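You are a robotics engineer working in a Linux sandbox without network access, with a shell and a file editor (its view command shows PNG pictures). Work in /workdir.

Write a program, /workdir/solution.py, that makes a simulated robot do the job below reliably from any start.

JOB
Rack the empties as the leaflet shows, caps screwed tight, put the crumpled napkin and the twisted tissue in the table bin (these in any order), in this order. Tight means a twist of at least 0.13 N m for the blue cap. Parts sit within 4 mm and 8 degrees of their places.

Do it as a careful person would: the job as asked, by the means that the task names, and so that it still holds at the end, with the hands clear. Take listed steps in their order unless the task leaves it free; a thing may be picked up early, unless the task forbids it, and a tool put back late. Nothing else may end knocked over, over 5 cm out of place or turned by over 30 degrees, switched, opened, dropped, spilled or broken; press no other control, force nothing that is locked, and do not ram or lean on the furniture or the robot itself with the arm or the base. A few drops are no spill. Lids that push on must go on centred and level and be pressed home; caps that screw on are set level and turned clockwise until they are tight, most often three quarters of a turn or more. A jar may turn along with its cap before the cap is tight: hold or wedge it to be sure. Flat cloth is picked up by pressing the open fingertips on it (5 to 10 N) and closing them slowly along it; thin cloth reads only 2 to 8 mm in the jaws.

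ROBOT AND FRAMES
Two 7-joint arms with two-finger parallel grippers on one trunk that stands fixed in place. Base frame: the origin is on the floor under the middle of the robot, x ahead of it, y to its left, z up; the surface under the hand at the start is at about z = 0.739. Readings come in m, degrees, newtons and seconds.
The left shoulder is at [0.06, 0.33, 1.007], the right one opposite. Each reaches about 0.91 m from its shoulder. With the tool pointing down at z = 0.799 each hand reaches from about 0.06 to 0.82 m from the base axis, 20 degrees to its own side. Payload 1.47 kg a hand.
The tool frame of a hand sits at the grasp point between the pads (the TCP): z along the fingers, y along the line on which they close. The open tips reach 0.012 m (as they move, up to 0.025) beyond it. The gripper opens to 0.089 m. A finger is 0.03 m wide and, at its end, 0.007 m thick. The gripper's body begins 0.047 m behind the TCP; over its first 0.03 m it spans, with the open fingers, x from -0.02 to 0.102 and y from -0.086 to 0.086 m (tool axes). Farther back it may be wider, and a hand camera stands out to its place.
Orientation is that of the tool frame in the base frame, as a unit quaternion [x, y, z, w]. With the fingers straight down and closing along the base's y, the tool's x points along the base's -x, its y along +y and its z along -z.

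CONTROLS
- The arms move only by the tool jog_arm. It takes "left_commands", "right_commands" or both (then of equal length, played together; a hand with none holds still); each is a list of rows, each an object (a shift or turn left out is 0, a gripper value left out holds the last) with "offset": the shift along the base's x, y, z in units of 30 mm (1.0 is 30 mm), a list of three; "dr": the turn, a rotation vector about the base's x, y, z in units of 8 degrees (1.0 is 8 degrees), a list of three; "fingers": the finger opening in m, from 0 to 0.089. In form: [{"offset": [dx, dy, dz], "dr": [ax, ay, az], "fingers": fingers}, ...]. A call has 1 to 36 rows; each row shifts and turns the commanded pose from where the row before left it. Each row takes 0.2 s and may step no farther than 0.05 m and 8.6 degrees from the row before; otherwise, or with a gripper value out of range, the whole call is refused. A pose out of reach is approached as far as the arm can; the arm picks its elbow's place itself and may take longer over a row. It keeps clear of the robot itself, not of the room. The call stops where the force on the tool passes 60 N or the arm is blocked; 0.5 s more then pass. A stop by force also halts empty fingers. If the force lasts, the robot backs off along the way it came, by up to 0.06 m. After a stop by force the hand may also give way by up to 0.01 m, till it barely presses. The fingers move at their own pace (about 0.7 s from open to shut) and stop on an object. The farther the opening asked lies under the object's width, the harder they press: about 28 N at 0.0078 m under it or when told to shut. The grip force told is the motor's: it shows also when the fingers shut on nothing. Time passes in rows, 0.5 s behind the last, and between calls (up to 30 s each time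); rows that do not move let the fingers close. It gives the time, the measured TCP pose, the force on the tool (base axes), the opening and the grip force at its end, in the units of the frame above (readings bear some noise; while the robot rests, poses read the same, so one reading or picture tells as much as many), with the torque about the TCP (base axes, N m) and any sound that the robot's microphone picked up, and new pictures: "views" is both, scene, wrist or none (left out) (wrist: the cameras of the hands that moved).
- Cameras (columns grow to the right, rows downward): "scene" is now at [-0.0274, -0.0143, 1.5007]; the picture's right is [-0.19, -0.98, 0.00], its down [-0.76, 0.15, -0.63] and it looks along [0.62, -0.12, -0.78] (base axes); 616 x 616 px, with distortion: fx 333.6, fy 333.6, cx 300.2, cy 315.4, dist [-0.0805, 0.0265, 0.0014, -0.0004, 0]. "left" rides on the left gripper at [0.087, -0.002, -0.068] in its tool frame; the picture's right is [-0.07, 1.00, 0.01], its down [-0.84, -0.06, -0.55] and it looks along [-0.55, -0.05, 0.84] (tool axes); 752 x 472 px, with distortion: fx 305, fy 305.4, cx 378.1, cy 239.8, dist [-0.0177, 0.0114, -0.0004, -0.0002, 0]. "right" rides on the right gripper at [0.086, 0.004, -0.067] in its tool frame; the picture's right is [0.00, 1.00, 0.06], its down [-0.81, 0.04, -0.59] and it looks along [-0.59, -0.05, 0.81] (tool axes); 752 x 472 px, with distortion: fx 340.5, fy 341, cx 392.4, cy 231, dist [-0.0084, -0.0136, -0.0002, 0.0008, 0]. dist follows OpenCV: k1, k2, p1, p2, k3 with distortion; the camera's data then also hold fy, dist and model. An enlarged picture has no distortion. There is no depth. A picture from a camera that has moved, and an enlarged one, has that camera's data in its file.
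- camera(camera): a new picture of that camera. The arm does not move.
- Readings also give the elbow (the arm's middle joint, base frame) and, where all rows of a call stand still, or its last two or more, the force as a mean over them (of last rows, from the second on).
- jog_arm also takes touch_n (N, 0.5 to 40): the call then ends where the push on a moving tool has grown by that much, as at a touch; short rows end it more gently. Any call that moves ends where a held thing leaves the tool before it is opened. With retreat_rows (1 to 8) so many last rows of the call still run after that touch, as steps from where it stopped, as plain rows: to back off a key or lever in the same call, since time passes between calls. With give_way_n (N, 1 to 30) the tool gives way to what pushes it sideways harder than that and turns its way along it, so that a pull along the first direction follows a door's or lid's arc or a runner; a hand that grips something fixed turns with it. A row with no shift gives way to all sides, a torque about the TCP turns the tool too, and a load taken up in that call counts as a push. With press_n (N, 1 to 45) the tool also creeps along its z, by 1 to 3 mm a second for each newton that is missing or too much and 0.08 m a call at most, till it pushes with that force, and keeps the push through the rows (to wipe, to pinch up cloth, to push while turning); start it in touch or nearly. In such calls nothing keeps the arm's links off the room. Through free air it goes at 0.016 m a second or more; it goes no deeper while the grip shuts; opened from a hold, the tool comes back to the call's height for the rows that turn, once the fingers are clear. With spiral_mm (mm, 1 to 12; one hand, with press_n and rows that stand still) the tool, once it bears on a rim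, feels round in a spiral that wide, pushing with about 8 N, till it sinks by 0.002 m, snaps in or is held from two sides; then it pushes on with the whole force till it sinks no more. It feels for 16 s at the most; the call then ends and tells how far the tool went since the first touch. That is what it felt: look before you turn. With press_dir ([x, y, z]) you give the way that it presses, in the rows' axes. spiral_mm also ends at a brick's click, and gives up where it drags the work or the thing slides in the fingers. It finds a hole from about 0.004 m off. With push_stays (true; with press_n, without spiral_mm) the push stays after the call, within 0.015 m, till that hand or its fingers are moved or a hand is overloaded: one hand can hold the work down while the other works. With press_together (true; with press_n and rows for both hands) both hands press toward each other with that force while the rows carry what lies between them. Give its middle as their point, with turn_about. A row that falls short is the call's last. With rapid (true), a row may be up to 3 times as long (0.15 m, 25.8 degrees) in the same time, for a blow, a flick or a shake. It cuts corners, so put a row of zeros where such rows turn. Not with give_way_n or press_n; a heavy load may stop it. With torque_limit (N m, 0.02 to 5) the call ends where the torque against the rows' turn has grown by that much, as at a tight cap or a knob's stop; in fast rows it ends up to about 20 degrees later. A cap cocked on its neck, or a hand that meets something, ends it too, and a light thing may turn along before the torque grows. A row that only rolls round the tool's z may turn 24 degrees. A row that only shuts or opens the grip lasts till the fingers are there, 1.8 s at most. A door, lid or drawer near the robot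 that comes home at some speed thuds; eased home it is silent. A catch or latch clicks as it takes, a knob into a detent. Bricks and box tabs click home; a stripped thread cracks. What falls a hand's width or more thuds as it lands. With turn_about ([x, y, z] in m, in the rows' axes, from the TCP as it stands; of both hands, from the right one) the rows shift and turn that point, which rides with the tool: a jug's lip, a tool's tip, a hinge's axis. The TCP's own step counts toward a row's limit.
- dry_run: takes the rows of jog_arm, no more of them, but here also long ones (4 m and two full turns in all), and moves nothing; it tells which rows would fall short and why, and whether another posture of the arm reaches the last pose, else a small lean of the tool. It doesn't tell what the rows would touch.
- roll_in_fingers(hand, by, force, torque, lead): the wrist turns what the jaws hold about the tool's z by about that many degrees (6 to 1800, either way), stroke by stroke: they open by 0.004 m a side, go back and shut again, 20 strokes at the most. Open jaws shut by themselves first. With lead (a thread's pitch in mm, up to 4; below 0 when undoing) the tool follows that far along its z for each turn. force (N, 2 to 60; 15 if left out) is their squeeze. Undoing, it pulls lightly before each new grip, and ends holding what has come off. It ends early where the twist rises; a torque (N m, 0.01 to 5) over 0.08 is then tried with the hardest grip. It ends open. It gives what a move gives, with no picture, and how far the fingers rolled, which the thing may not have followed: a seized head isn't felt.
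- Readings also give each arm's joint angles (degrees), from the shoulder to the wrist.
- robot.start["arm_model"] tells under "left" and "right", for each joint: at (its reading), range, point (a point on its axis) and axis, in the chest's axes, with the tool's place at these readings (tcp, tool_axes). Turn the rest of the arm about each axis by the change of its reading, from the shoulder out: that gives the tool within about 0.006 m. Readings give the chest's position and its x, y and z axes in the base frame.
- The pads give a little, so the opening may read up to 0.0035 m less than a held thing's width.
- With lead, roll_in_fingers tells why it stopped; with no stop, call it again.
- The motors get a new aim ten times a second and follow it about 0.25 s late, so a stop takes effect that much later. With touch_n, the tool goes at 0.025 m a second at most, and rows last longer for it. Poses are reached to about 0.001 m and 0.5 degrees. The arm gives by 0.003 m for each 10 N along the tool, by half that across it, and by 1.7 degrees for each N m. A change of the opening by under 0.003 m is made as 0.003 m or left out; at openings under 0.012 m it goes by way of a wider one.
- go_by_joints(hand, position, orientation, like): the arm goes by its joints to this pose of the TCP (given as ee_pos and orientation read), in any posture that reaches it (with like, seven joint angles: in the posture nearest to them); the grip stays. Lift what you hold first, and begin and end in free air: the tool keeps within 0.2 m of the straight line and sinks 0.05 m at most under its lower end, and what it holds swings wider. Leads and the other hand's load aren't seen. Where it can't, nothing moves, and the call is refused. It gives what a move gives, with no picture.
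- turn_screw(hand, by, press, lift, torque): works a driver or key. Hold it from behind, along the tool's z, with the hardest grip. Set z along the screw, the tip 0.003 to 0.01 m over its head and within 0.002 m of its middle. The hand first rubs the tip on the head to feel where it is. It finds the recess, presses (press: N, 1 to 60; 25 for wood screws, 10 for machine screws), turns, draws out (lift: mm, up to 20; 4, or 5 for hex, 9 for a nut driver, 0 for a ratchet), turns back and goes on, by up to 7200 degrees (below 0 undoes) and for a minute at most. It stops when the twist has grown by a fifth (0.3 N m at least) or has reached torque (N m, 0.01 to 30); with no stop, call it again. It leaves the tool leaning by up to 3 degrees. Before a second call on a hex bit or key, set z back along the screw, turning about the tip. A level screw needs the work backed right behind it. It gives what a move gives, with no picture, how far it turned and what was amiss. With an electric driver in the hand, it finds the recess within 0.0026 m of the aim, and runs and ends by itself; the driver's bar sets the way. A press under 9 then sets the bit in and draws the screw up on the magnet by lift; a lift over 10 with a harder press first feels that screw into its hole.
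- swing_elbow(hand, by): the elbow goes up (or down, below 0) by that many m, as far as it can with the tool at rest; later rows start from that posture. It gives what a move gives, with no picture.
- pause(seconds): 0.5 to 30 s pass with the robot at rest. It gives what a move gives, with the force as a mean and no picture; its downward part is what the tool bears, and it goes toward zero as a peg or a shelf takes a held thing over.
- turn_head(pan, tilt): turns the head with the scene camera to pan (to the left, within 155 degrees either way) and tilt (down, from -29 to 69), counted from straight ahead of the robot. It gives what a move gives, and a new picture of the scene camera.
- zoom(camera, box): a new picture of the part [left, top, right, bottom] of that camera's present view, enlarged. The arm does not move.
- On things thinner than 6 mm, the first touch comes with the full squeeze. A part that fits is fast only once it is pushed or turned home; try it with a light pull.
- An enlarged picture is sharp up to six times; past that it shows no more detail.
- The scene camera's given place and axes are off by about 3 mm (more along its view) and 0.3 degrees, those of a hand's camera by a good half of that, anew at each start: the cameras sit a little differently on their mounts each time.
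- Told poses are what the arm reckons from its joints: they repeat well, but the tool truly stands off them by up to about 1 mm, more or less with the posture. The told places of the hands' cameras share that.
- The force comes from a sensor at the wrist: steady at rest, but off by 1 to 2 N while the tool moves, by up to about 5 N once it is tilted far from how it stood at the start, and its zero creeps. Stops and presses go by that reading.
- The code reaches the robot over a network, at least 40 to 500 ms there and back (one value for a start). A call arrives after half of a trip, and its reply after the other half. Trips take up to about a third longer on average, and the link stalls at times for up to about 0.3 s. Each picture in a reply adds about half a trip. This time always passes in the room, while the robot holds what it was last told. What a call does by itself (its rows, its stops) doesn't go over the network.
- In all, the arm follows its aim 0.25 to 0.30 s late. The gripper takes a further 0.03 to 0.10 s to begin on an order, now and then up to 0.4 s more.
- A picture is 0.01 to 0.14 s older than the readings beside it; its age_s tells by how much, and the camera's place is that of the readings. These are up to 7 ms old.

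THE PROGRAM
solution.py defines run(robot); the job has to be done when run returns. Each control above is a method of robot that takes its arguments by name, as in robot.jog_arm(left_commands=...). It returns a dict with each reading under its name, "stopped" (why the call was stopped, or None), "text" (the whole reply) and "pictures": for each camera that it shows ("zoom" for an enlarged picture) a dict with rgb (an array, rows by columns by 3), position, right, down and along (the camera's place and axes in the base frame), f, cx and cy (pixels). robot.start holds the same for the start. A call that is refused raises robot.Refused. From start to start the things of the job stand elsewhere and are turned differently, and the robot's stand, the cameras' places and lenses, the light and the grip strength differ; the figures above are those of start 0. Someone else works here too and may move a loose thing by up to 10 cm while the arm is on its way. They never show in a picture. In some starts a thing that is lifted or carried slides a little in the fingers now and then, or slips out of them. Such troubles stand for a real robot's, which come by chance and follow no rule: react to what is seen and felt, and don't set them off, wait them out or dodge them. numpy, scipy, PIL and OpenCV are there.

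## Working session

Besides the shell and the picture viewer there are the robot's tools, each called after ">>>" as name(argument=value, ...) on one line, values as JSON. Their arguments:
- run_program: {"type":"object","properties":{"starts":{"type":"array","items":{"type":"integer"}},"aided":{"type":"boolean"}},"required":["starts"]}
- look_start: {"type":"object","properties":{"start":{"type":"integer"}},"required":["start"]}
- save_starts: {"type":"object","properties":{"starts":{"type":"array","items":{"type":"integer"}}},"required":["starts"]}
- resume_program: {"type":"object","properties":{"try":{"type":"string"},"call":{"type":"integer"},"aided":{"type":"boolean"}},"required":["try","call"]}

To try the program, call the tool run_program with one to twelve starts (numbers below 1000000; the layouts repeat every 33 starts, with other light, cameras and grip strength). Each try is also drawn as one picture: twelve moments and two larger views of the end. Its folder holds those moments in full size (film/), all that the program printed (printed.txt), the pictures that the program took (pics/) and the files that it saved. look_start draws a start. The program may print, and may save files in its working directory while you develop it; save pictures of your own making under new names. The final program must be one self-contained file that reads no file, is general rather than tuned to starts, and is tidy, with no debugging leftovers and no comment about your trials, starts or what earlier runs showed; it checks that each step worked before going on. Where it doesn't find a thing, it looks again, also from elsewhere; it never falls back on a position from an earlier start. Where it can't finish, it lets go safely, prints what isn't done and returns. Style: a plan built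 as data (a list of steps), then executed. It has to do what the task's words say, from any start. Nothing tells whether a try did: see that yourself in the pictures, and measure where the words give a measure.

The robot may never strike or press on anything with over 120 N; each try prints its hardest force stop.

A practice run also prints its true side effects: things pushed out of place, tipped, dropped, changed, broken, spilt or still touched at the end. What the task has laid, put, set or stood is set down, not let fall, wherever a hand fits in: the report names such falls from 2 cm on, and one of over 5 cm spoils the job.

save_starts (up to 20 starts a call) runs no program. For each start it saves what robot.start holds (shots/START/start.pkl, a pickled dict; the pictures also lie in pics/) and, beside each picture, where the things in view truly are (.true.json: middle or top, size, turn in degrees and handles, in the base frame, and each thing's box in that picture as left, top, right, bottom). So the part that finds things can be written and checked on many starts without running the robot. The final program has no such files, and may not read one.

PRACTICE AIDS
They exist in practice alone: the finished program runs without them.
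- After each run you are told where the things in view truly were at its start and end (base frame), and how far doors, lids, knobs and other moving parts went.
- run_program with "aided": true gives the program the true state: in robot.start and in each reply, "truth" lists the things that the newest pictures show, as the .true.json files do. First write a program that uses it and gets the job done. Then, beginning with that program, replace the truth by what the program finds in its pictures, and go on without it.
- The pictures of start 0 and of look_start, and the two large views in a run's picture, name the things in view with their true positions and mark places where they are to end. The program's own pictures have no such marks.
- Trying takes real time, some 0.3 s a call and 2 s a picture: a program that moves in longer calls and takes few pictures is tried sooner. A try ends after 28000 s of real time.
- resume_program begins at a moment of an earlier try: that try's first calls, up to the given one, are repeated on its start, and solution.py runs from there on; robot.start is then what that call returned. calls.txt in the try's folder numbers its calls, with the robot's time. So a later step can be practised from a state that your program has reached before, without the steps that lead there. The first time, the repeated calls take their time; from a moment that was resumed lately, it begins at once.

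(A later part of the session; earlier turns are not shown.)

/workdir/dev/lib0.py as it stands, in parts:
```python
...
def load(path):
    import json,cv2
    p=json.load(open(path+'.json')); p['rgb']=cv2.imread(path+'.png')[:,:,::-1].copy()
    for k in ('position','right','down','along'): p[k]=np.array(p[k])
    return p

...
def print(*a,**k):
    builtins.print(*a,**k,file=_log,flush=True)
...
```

View /workdir/out/a.png

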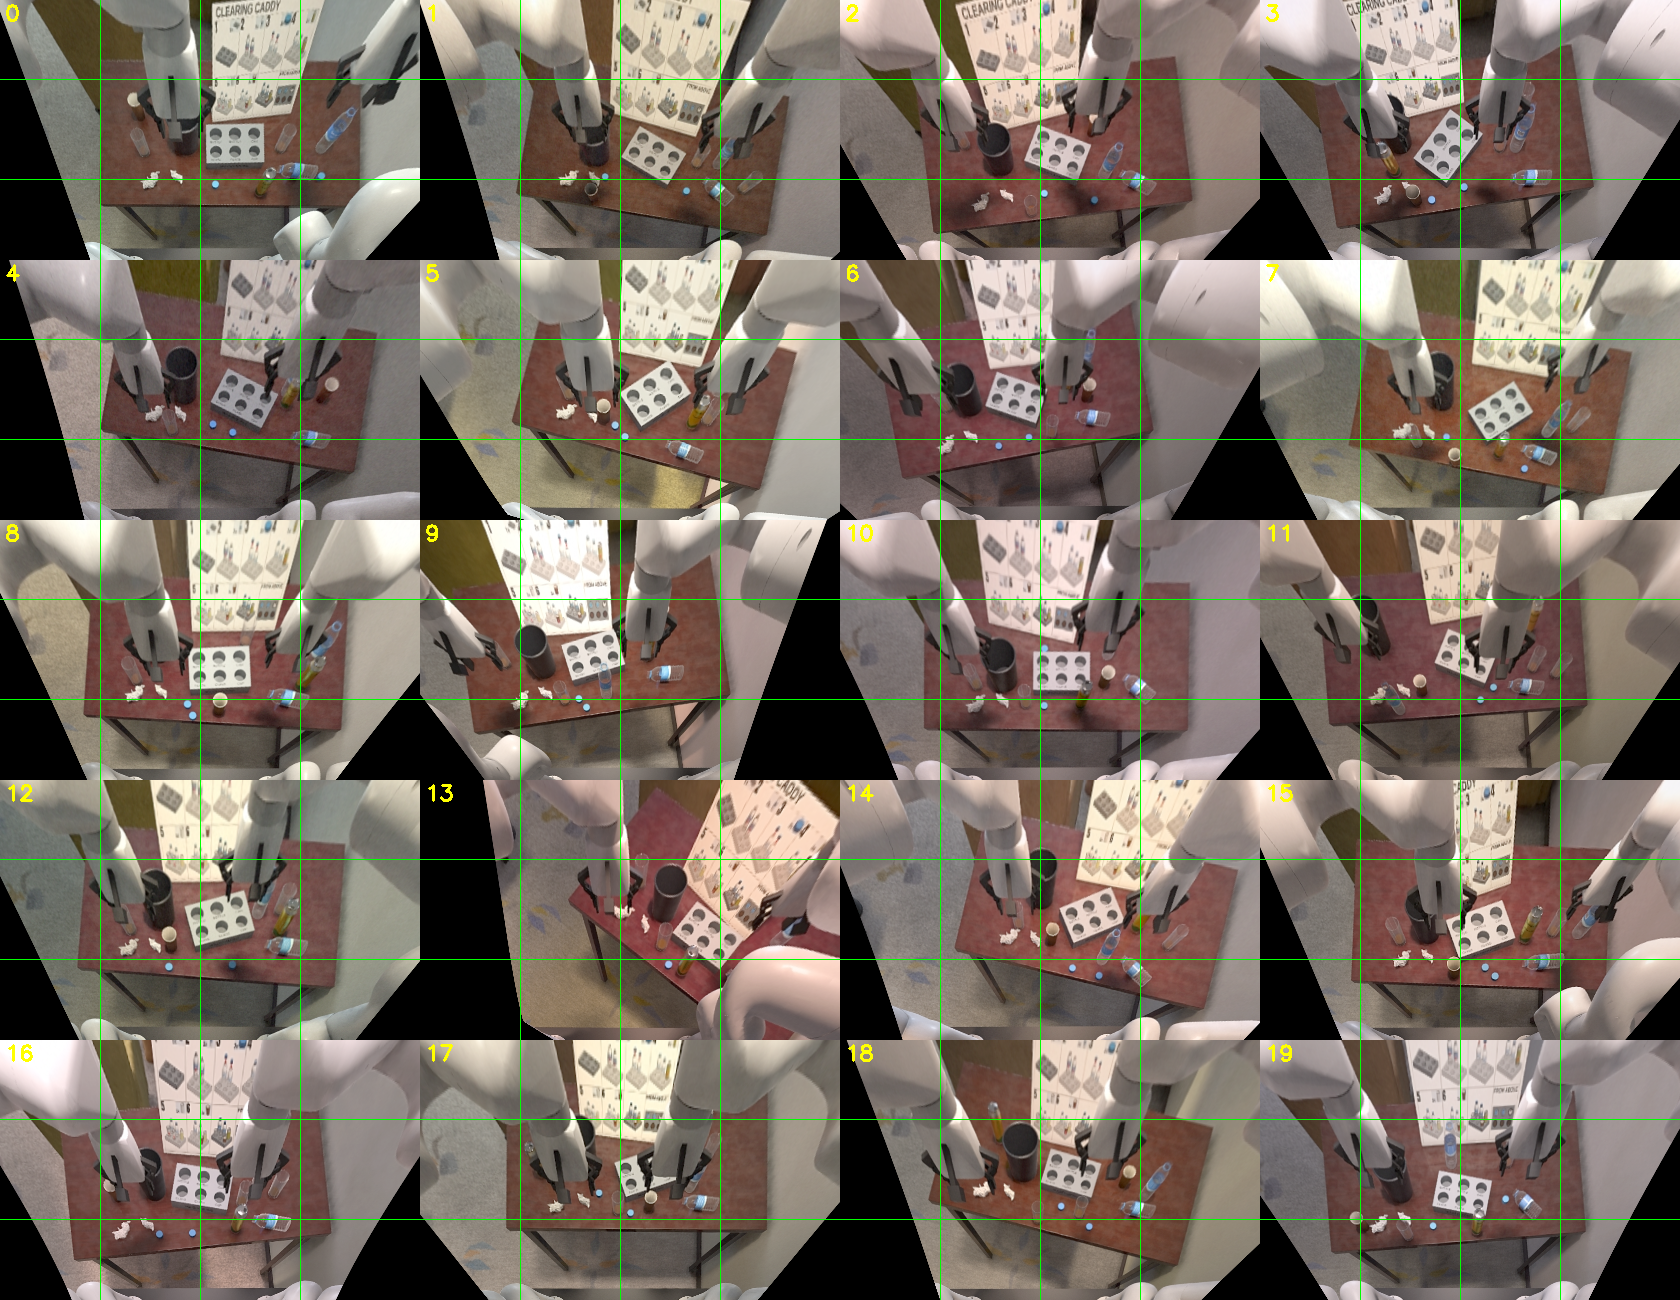

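```bash
cd /workdir; mkdir -p src; cat > src/00_head.py <<'EOF'
"""Clear the table: rack the empties as the leaflet shows, cap the bottles, bin the waste paper.

A hand's pose is written (x, y, z, yaw, tilt): the fingers always close along a level line, yaw is
the bearing of the hand's camera side and a positive tilt raises that side. Lengths are in metres,
angles in degrees.
"""
from dataclasses import dataclass, field, replace
from itertools import product

import cv2
import numpy as np
from scipy import ndimage
from scipy.optimize import least_squares
from scipy.spatial.transform import Rotation

UP = np.array([0.0, 0.0, 1.0])
SIDES = ("left", "right")


class Setback(Exception):
    """A step went wrong in a way that a fresh look and another attempt may mend."""


def unit(v):
    return v / np.maximum(np.linalg.norm(v, axis=-1, keepdims=True), 1e-12)


def dot(a, b):
    return np.sum(a * b, axis=-1)


def bearing(angle):
    """The level unit vector at this angle from the base's x."""
    a = np.radians(angle)
    return np.stack([np.cos(a), np.sin(a), np.zeros_like(a)], axis=-1)


def angle_of(v):
    return np.degrees(np.arctan2(v[..., 1], v[..., 0]))


def wrap(angle):
    return (angle + 180.0) % 360.0 - 180.0


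def gap(a, b):
    """The level distance between two points."""
    return float(np.hypot(a[0] - b[0], a[1] - b[1]))


def tool_axes(yaw, tilt):
    """The tool's x, y and z as the columns of a matrix."""
    yaw, tilt = np.broadcast_arrays(np.asarray(yaw, float), np.asarray(tilt, float))
    out, t = bearing(yaw), np.radians(tilt)[..., None]
    return np.stack([out * np.cos(t) + UP * np.sin(t), bearing(yaw - 90.0),
                     out * np.sin(t) - UP * np.cos(t)], axis=-1)


def shifted(pose, shift):
    return np.concatenate([pose[:3] + shift, pose[3:]])


def between(a, b, step, turn):
    """Poses from just after a up to b, at most a step and a turn apart."""
    d = np.asarray(b) - a
    n = int(np.ceil(max(np.linalg.norm(d[:3]) / step, np.hypot(d[3], d[4]) / turn, 1.0)))
    return a + d * (np.arange(1, n + 1) / n)[:, None]


EOF
cat > src/20_view.py <<'EOF'
# ---------------------------------------------------------------------------------------------
# Pictures
# ---------------------------------------------------------------------------------------------

class View:
    """A picture together with its camera's place and lens."""

    def __init__(self, camera, picture, mount=None):
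        self.camera = camera
        self.rgb = picture["rgb"]
        self.told = (np.array(picture["position"], float),
                     np.array([picture[k] for k in ("right", "down", "along")], float))
        self.focal = np.array([picture["f"], picture.get("fy", picture["f"])], float)
        self.centre = np.array([picture["cx"], picture["cy"]], float)
        self.dist = np.array(picture.get("dist", np.zeros(5)), float)
        self.size = np.array(self.rgb.shape[1::-1])
        self.hidden = np.zeros(self.rgb.shape[:2], np.uint8)
        self.remount(np.zeros(6) if mount is None else mount)

    def remount(self, mount):
        """Correct the told place by a shift and a turn in the camera's own axes."""
        origin, axes = self.told
        self.origin = origin + mount[:3] @ axes
        self.axes = Rotation.from_rotvec(mount[3:]).as_matrix() @ axes

    def project(self, points):
        """Pixels of points; what lies behind or far beside the camera lands outside the picture."""
        p = (points - self.origin) @ self.axes.T
        xy = np.clip(p[..., :2] / np.maximum(p[..., 2:], 1e-3), -1.8, 1.8)
        if self.dist.any():
            k1, k2, p1, p2, k3 = self.dist
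            x, y = xy[..., 0], xy[..., 1]
            r2 = np.minimum(x * x + y * y, 2.4)
            k = 1 + r2 * (k1 + r2 * (k2 + r2 * k3))
            xy = np.stack([x * k + 2 * p1 * x * y + p2 * (r2 + 2 * x * x),
                           y * k + p1 * (r2 + 2 * y * y) + 2 * p2 * x * y], axis=-1)
        return xy * self.focal + self.centre

    def rays(self, pixels):
        xy = (np.asarray(pixels, float).reshape(-1, 1, 2) - self.centre) / self.focal
        xy = cv2.undistortPoints(xy, np.eye(3), self.dist).reshape(-1, 2)
        return np.column_stack([xy, np.ones(len(xy))]) @ self.axes

    def on_level(self, pixels, z):
        rays = self.rays(pixels)
        return self.origin + rays * ((z - self.origin[2]) / rays[:, 2:])

    def shows(self, pixels):
        """Which pixels lie in the picture and are not hidden."""
        inside = np.all((pixels >= 2) & (pixels <= self.size - 3), axis=-1)
        u, v = np.moveaxis(np.clip(pixels, 0, self.size - 1).astype(int), -1, 0)
        return inside & (self.hidden[v, u] == 0)

    def hide(self, points):
        """Mark the outline of a convex body as hidden."""
        hull = cv2.convexHull(np.round(self.project(points)).astype(np.int32))
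        cv2.fillConvexPoly(self.hidden, hull, 1)

    def box_round(self, points):
        """The box for zoom() that shows these points, in the picture's own proportions."""
        pixels = np.clip(self.project(points), 0, self.size)
        low, high = pixels.min(0), pixels.max(0)
        half = self.size / 2 * np.clip(np.max((high - low) / self.size), 1 / 6, 1.0)
        middle = np.clip((low + high) / 2, half, self.size - half)
        return [int(round(v)) for v in (*(middle - half), *(middle + half))]


def look_up(image, pixels):
    """The image's values at a two-dimensional array of pixels."""
    pixels = pixels.astype(np.float32)
    return cv2.remap(image, pixels[..., 0], pixels[..., 1], cv2.INTER_LINEAR, borderMode=cv2.BORDER_REPLICATE)


def tint(rgb):
    """How red and how blue each pixel is against its green, whatever its brightness."""
    log = np.log(rgb.astype(np.float32) + 8.0)
    return np.stack([log[..., 0] - log[..., 1], log[..., 2] - log[..., 1]], axis=-1)


def best_run(values):
    """Start, end and sum of the stretch with the largest sum."""
    total = np.concatenate([[0.0], np.cumsum(values)])
    end = int(np.argmax(total - np.minimum.accumulate(total)))
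    start = int(np.argmin(total[:end + 1]))
    return start, end, total[end] - total[start]


def find_table(view, z):
    """The rectangle on level z that the table's colour fills best."""
    colours = tint(cv2.GaussianBlur(view.rgb, (0, 0), 1.0))
    ahead = angle_of(view.axes[2])
    steps = np.arange(-1.0, 1.0, 0.01)
    middle = 0.7 * bearing(ahead) + z * UP

    def plan(yaw):
        return view.project(middle + steps[:, None, None] * bearing(yaw) + steps[None, :, None] * bearing(yaw + 90))

    near = look_up(colours, plan(ahead)[75:110, 60:140]).reshape(-1, 2)
    wood = np.median(near[near[:, 0] > np.median(near[:, 0])], axis=0)
    gain = (np.abs(colours - wood).max(axis=-1) < 0.3 * wood[0]).astype(np.float32) - 0.3
    best = None
    for yaw in ahead + np.arange(-40.0, 40.0, 0.5):
        pixels = plan(yaw)
        cells = look_up(gain, pixels) * view.shows(pixels)
        rows = (75, 120)
        for _ in range(3):
            *cols, _ = best_run(cells[rows[0]:rows[1]].sum(0))
            *rows, total = best_run(cells[:, cols[0]:cols[1]].sum(1))
        if best is None or total > best[0]:
            best = total, yaw, (np.array([rows, cols]) - 100.5) * 0.01
    _, yaw, ends = best
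    centre = middle + ends[0].mean() * bearing(yaw) + ends[1].mean() * bearing(yaw + 90)
    return Table(centre, yaw, (ends[:, 1] - ends[:, 0]) / 2)


EOF
cat > src/10_world.py <<'EOF'
@dataclass
class Table:
    centre: np.ndarray
    yaw: float
    half: np.ndarray

    def point(self, deep, wide):
        """The point of the top at these fractions (-1 to 1) away from the robot and to the left."""
        deep, wide = np.broadcast_arrays(np.asarray(deep, float), np.asarray(wide, float))
        return (self.centre + deep[..., None] * self.half[0] * bearing(self.yaw)
                + wide[..., None] * self.half[1] * bearing(self.yaw + 90))


EOF
cat > src/40_arms.py <<'EOF'
# ---------------------------------------------------------------------------------------------
# The arms
# ---------------------------------------------------------------------------------------------

SHOULDER = {"left": np.array([0.06, 0.33, 1.007]), "right": np.array([0.06, -0.33, 1.007])}
PARK = {"left": np.array([0.36, 0.30, 1.31, 0.0, 42.0]), "right": np.array([0.36, -0.30, 1.31, 0.0, 42.0])}


class Link:
    """The robot and its latest readings."""

    def __init__(self, robot):
        self.robot = robot
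        self.readings = robot.start

    def call(self, control, **arguments):
        self.readings = getattr(self.robot, control)(**arguments)
        return self.readings


class Arm:
    def __init__(self, link, side):
        self.link = link
        self.side = side

    def read(self, name):
        return np.array(self.link.readings[f"{self.side}_{name}"])

    @property
    def axes(self):
        return Rotation.from_quat(self.read("orientation")).as_matrix()

    @property
    def pose(self):
        """The measured pose, its yaw counted on from the last joint so that it never wraps."""
        place, axes = self.read("ee_pos"), self.axes
        roll = self.read("joint angles")[6] * (1 if self.side == "left" else -1)
        guess = angle_of(place - SHOULDER[self.side]) + roll
        yaw = guess + wrap(angle_of(axes[:, 1]) + 90.0 - guess)
        return np.array([*place, yaw, np.degrees(np.arctan2(axes[2, 0], axes[:, 0] @ bearing(yaw)))])

    def rows(self, path, step, turn):
        here, axes, rows = self.pose, self.axes, []
        for corner in path:
            for pose in between(here, corner, step, turn):
                following = tool_axes(*pose[3:])
                spin = Rotation.from_matrix(following @ axes.T).as_rotvec(degrees=True)
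                rows.append({"offset": ((pose[:3] - here[:3]) / 0.03).tolist(), "dr": (spin / 8.0).tolist()})
                here, axes = pose, following
        return rows

    def jog(self, rows, **options):
        for first in range(0, len(rows), 36):
            reply = self.link.call("jog_arm", **{f"{self.side}_commands": rows[first:first + 36]}, **options)
            if reply["stopped"]:
                return reply["stopped"]
        return None

    def move(self, path, step=0.03, turn=7.5, **options):
        return self.jog(self.rows(path, step, turn), **options)


EOF
cat > dev/core.py <<'EOF'
import glob
def load_src(upto='99'):
    ns={'__name__':'solution'}
    import sys,types
    m=types.ModuleType('solution'); sys.modules['solution']=m
    for f in sorted(glob.glob('/workdir/src/*.py')):
        if f.split('/')[-1][:2]<=upto: exec(compile(open(f).read(),f,'exec'),m.__dict__)
    return m
EOF
cat > dev/t_table.py <<'EOF'
import sys; sys.path.insert(0,'/workdir/dev')
from core import *; import pickle, numpy as np,time
S=load_src()
for s in range(20):
    v=S.View('scene',pickle.load(open(f'shots/{s}/start.pkl','rb'))['pictures']['scene'])
    t0=time.time(); t=S.find_table(v,0.74); print(s,t.centre.round(2),round(t.yaw,1),(2*t.half).round(2),round(time.time()-t0,1))
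EOF
python3 dev/t_table.py
```

```text
0 [ 0.6  -0.14  0.74] 0.2 [0.46 1.29] 0.7
1 [ 0.55 -0.14  0.74] -9.8 [0.45 1.26] 0.7
2 [ 0.57 -0.08  0.74] 7.5 [0.51 1.3 ] 0.6
3 [0.69 0.03 0.74] 9.5 [0.67 1.3 ] 0.7
4 [ 0.74 -0.18  0.74] -10.0 [0.6  1.27] 0.7
5 [ 0.66 -0.13  0.74] -14.9 [0.49 1.28] 0.6
6 [0.64 0.1  0.74] 12.0 [0.45 1.27] 0.6
7 [ 0.6  -0.13  0.74] -10.5 [0.52 1.29] 0.6
8 [ 0.61 -0.07  0.74] -3.5 [0.46 1.28] 0.6
9 [0.76 0.14 0.74] 8.8 [0.68 1.29] 0.6
10 [ 0.61 -0.08  0.74] 0.4 [0.52 1.32] 0.6
11 [0.69 0.03 0.74] 4.6 [0.55 1.29] 0.6
12 [ 0.64 -0.04  0.74] -2.3 [0.48 1.28] 0.6
13 [ 0.88 -0.18  0.74] -7.1 [0.87 0.33] 0.6
14 [ 0.64 -0.25  0.74] -13.1 [0.49 1.27] 0.6
15 [ 0.72 -0.1   0.74] -2.0 [0.71 1.26] 0.6
16 [0.67 0.02 0.74] 6.1 [0.61 1.29] 0.6
17 [ 0.68 -0.08  0.74] -0.4 [0.46 1.29] 0.6
18 [ 0.78 -0.15  0.74] -15.2 [0.71 1.28] 0.7
19 [0.63 0.03 0.74] 4.1 [0.49 1.27] 0.6
```

```bash
cd /workdir && ls -la . src dev runs shots | head -120
```

```text
.:
total 40
drwxr-xr-x  9 agent agent 4096 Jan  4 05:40 .
drwxr-xr-x 22 root  root  4096 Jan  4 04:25 ..
drwxr-xr-x  3 agent agent 4096 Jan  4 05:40 dev
drwxr-xr-x  2 agent agent 4096 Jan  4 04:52 out
drwxr-xr-x  2 agent agent 4096 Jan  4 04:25 pics
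drwxr-xr-x 11 agent agent 4096 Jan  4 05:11 runs
drwxr-xr-x 22 agent agent 4096 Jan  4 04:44 shots
-rw-r--r--  1 agent agent 1833 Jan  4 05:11 solution.py
drwxr-xr-x  2 agent agent 4096 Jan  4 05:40 src
drwxr-xr-x  3 agent agent 4096 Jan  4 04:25 start0

dev:
total 60
drwxr-xr-x 3 agent agent 4096 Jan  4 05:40 .
drwxr-xr-x 9 agent agent 4096 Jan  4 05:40 ..
drwxr-xr-x 2 agent agent 4096 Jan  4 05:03 __pycache__
-rw-r--r-- 1 agent agent  306 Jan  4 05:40 core.py
-rw-r--r-- 1 agent agent 1047 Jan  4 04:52 handgrid.py
-rwxr-xr-x 1 agent agent  134 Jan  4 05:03 last
-rw-r--r-- 1 agent agent 6621 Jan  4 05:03 lib0.py
-rwxr-xr-x 1 agent agent  675 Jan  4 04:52 m.py
-rw-r--r-- 1 agent agent  914 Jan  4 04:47 mont.py
-rw-r--r-- 1 agent agent 1694 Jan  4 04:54 objgrid.py
-rw-r--r-- 1 agent agent  791 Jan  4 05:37 rect.py
-rw-r--r-- 1 agent agent  351 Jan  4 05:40 t_table.py
-rw-r--r-- 1 agent agent  976 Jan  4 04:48 truths.py

runs:
total 44
drwxr-xr-x 11 agent agent 4096 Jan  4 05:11 .
drwxr-xr-x  9 agent agent 4096 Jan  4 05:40 ..
drwxr-xr-x  4 agent agent 4096 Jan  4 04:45 002_start0
drwxr-xr-x  4 agent agent 4096 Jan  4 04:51 003_start0
drwxr-xr-x  4 agent agent 4096 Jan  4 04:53 004_start0
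drwxr-xr-x  4 agent agent 4096 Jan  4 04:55 005_start0
drwxr-xr-x  4 agent agent 4096 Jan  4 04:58 006_start0
drwxr-xr-x  4 agent agent 4096 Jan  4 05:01 007_start0
drwxr-xr-x  3 agent agent 4096 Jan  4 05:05 008_start0
drwxr-xr-x  4 agent agent 4096 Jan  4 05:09 009_start0
drwxr-xr-x  4 agent agent 4096 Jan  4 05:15 010_start0

shots:
total 88
drwxr-xr-x 22 agent agent 4096 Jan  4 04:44 .
drwxr-xr-x  9 agent agent 4096 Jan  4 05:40 ..
drwxr-xr-x  3 agent agent 4096 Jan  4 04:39 0
drwxr-xr-x  3 agent agent 4096 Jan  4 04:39 1
drwxr-xr-x  3 agent agent 4096 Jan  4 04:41 10
drwxr-xr-x  3 agent agent 4096 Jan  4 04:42 11
drwxr-xr-x  3 agent agent 4096 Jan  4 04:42 12
drwxr-xr-x  3 agent agent 4096 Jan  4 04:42 13
drwxr-xr-x  3 agent agent 4096 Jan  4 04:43 14
drwxr-xr-x  3 agent agent 4096 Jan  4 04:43 15
drwxr-xr-x  3 agent agent 4096 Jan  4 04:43 16
drwxr-xr-x  3 agent agent 4096 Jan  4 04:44 17
drwxr-xr-x  3 agent agent 4096 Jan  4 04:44 18
drwxr-xr-x  3 agent agent 4096 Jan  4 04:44 19
drwxr-xr-x  3 agent agent 4096 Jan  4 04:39 2
drwxr-xr-x  3 agent agent 4096 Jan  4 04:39 3
drwxr-xr-x  3 agent agent 4096 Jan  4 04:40 4
drwxr-xr-x  3 agent agent 4096 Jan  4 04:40 5
drwxr-xr-x  3 agent agent 4096 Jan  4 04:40 6
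drwxr-xr-x  3 agent agent 4096 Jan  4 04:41 7
drwxr-xr-x  3 agent agent 4096 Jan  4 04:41 8
drwxr-xr-x  3 agent agent 4096 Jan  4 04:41 9

src:
total 28
drwxr-xr-x 2 agent agent 4096 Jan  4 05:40 .
drwxr-xr-x 9 agent agent 4096 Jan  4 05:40 ..
-rw-r--r-- 1 agent agent 2029 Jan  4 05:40 00_head.py
-rw-r--r-- 1 agent agent  467 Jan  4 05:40 10_world.py
-rw-r--r-- 1 agent agent 5330 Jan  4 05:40 20_view.py
-rw-r--r-- 1 agent agent 2389 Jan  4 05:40 40_arms.py
```

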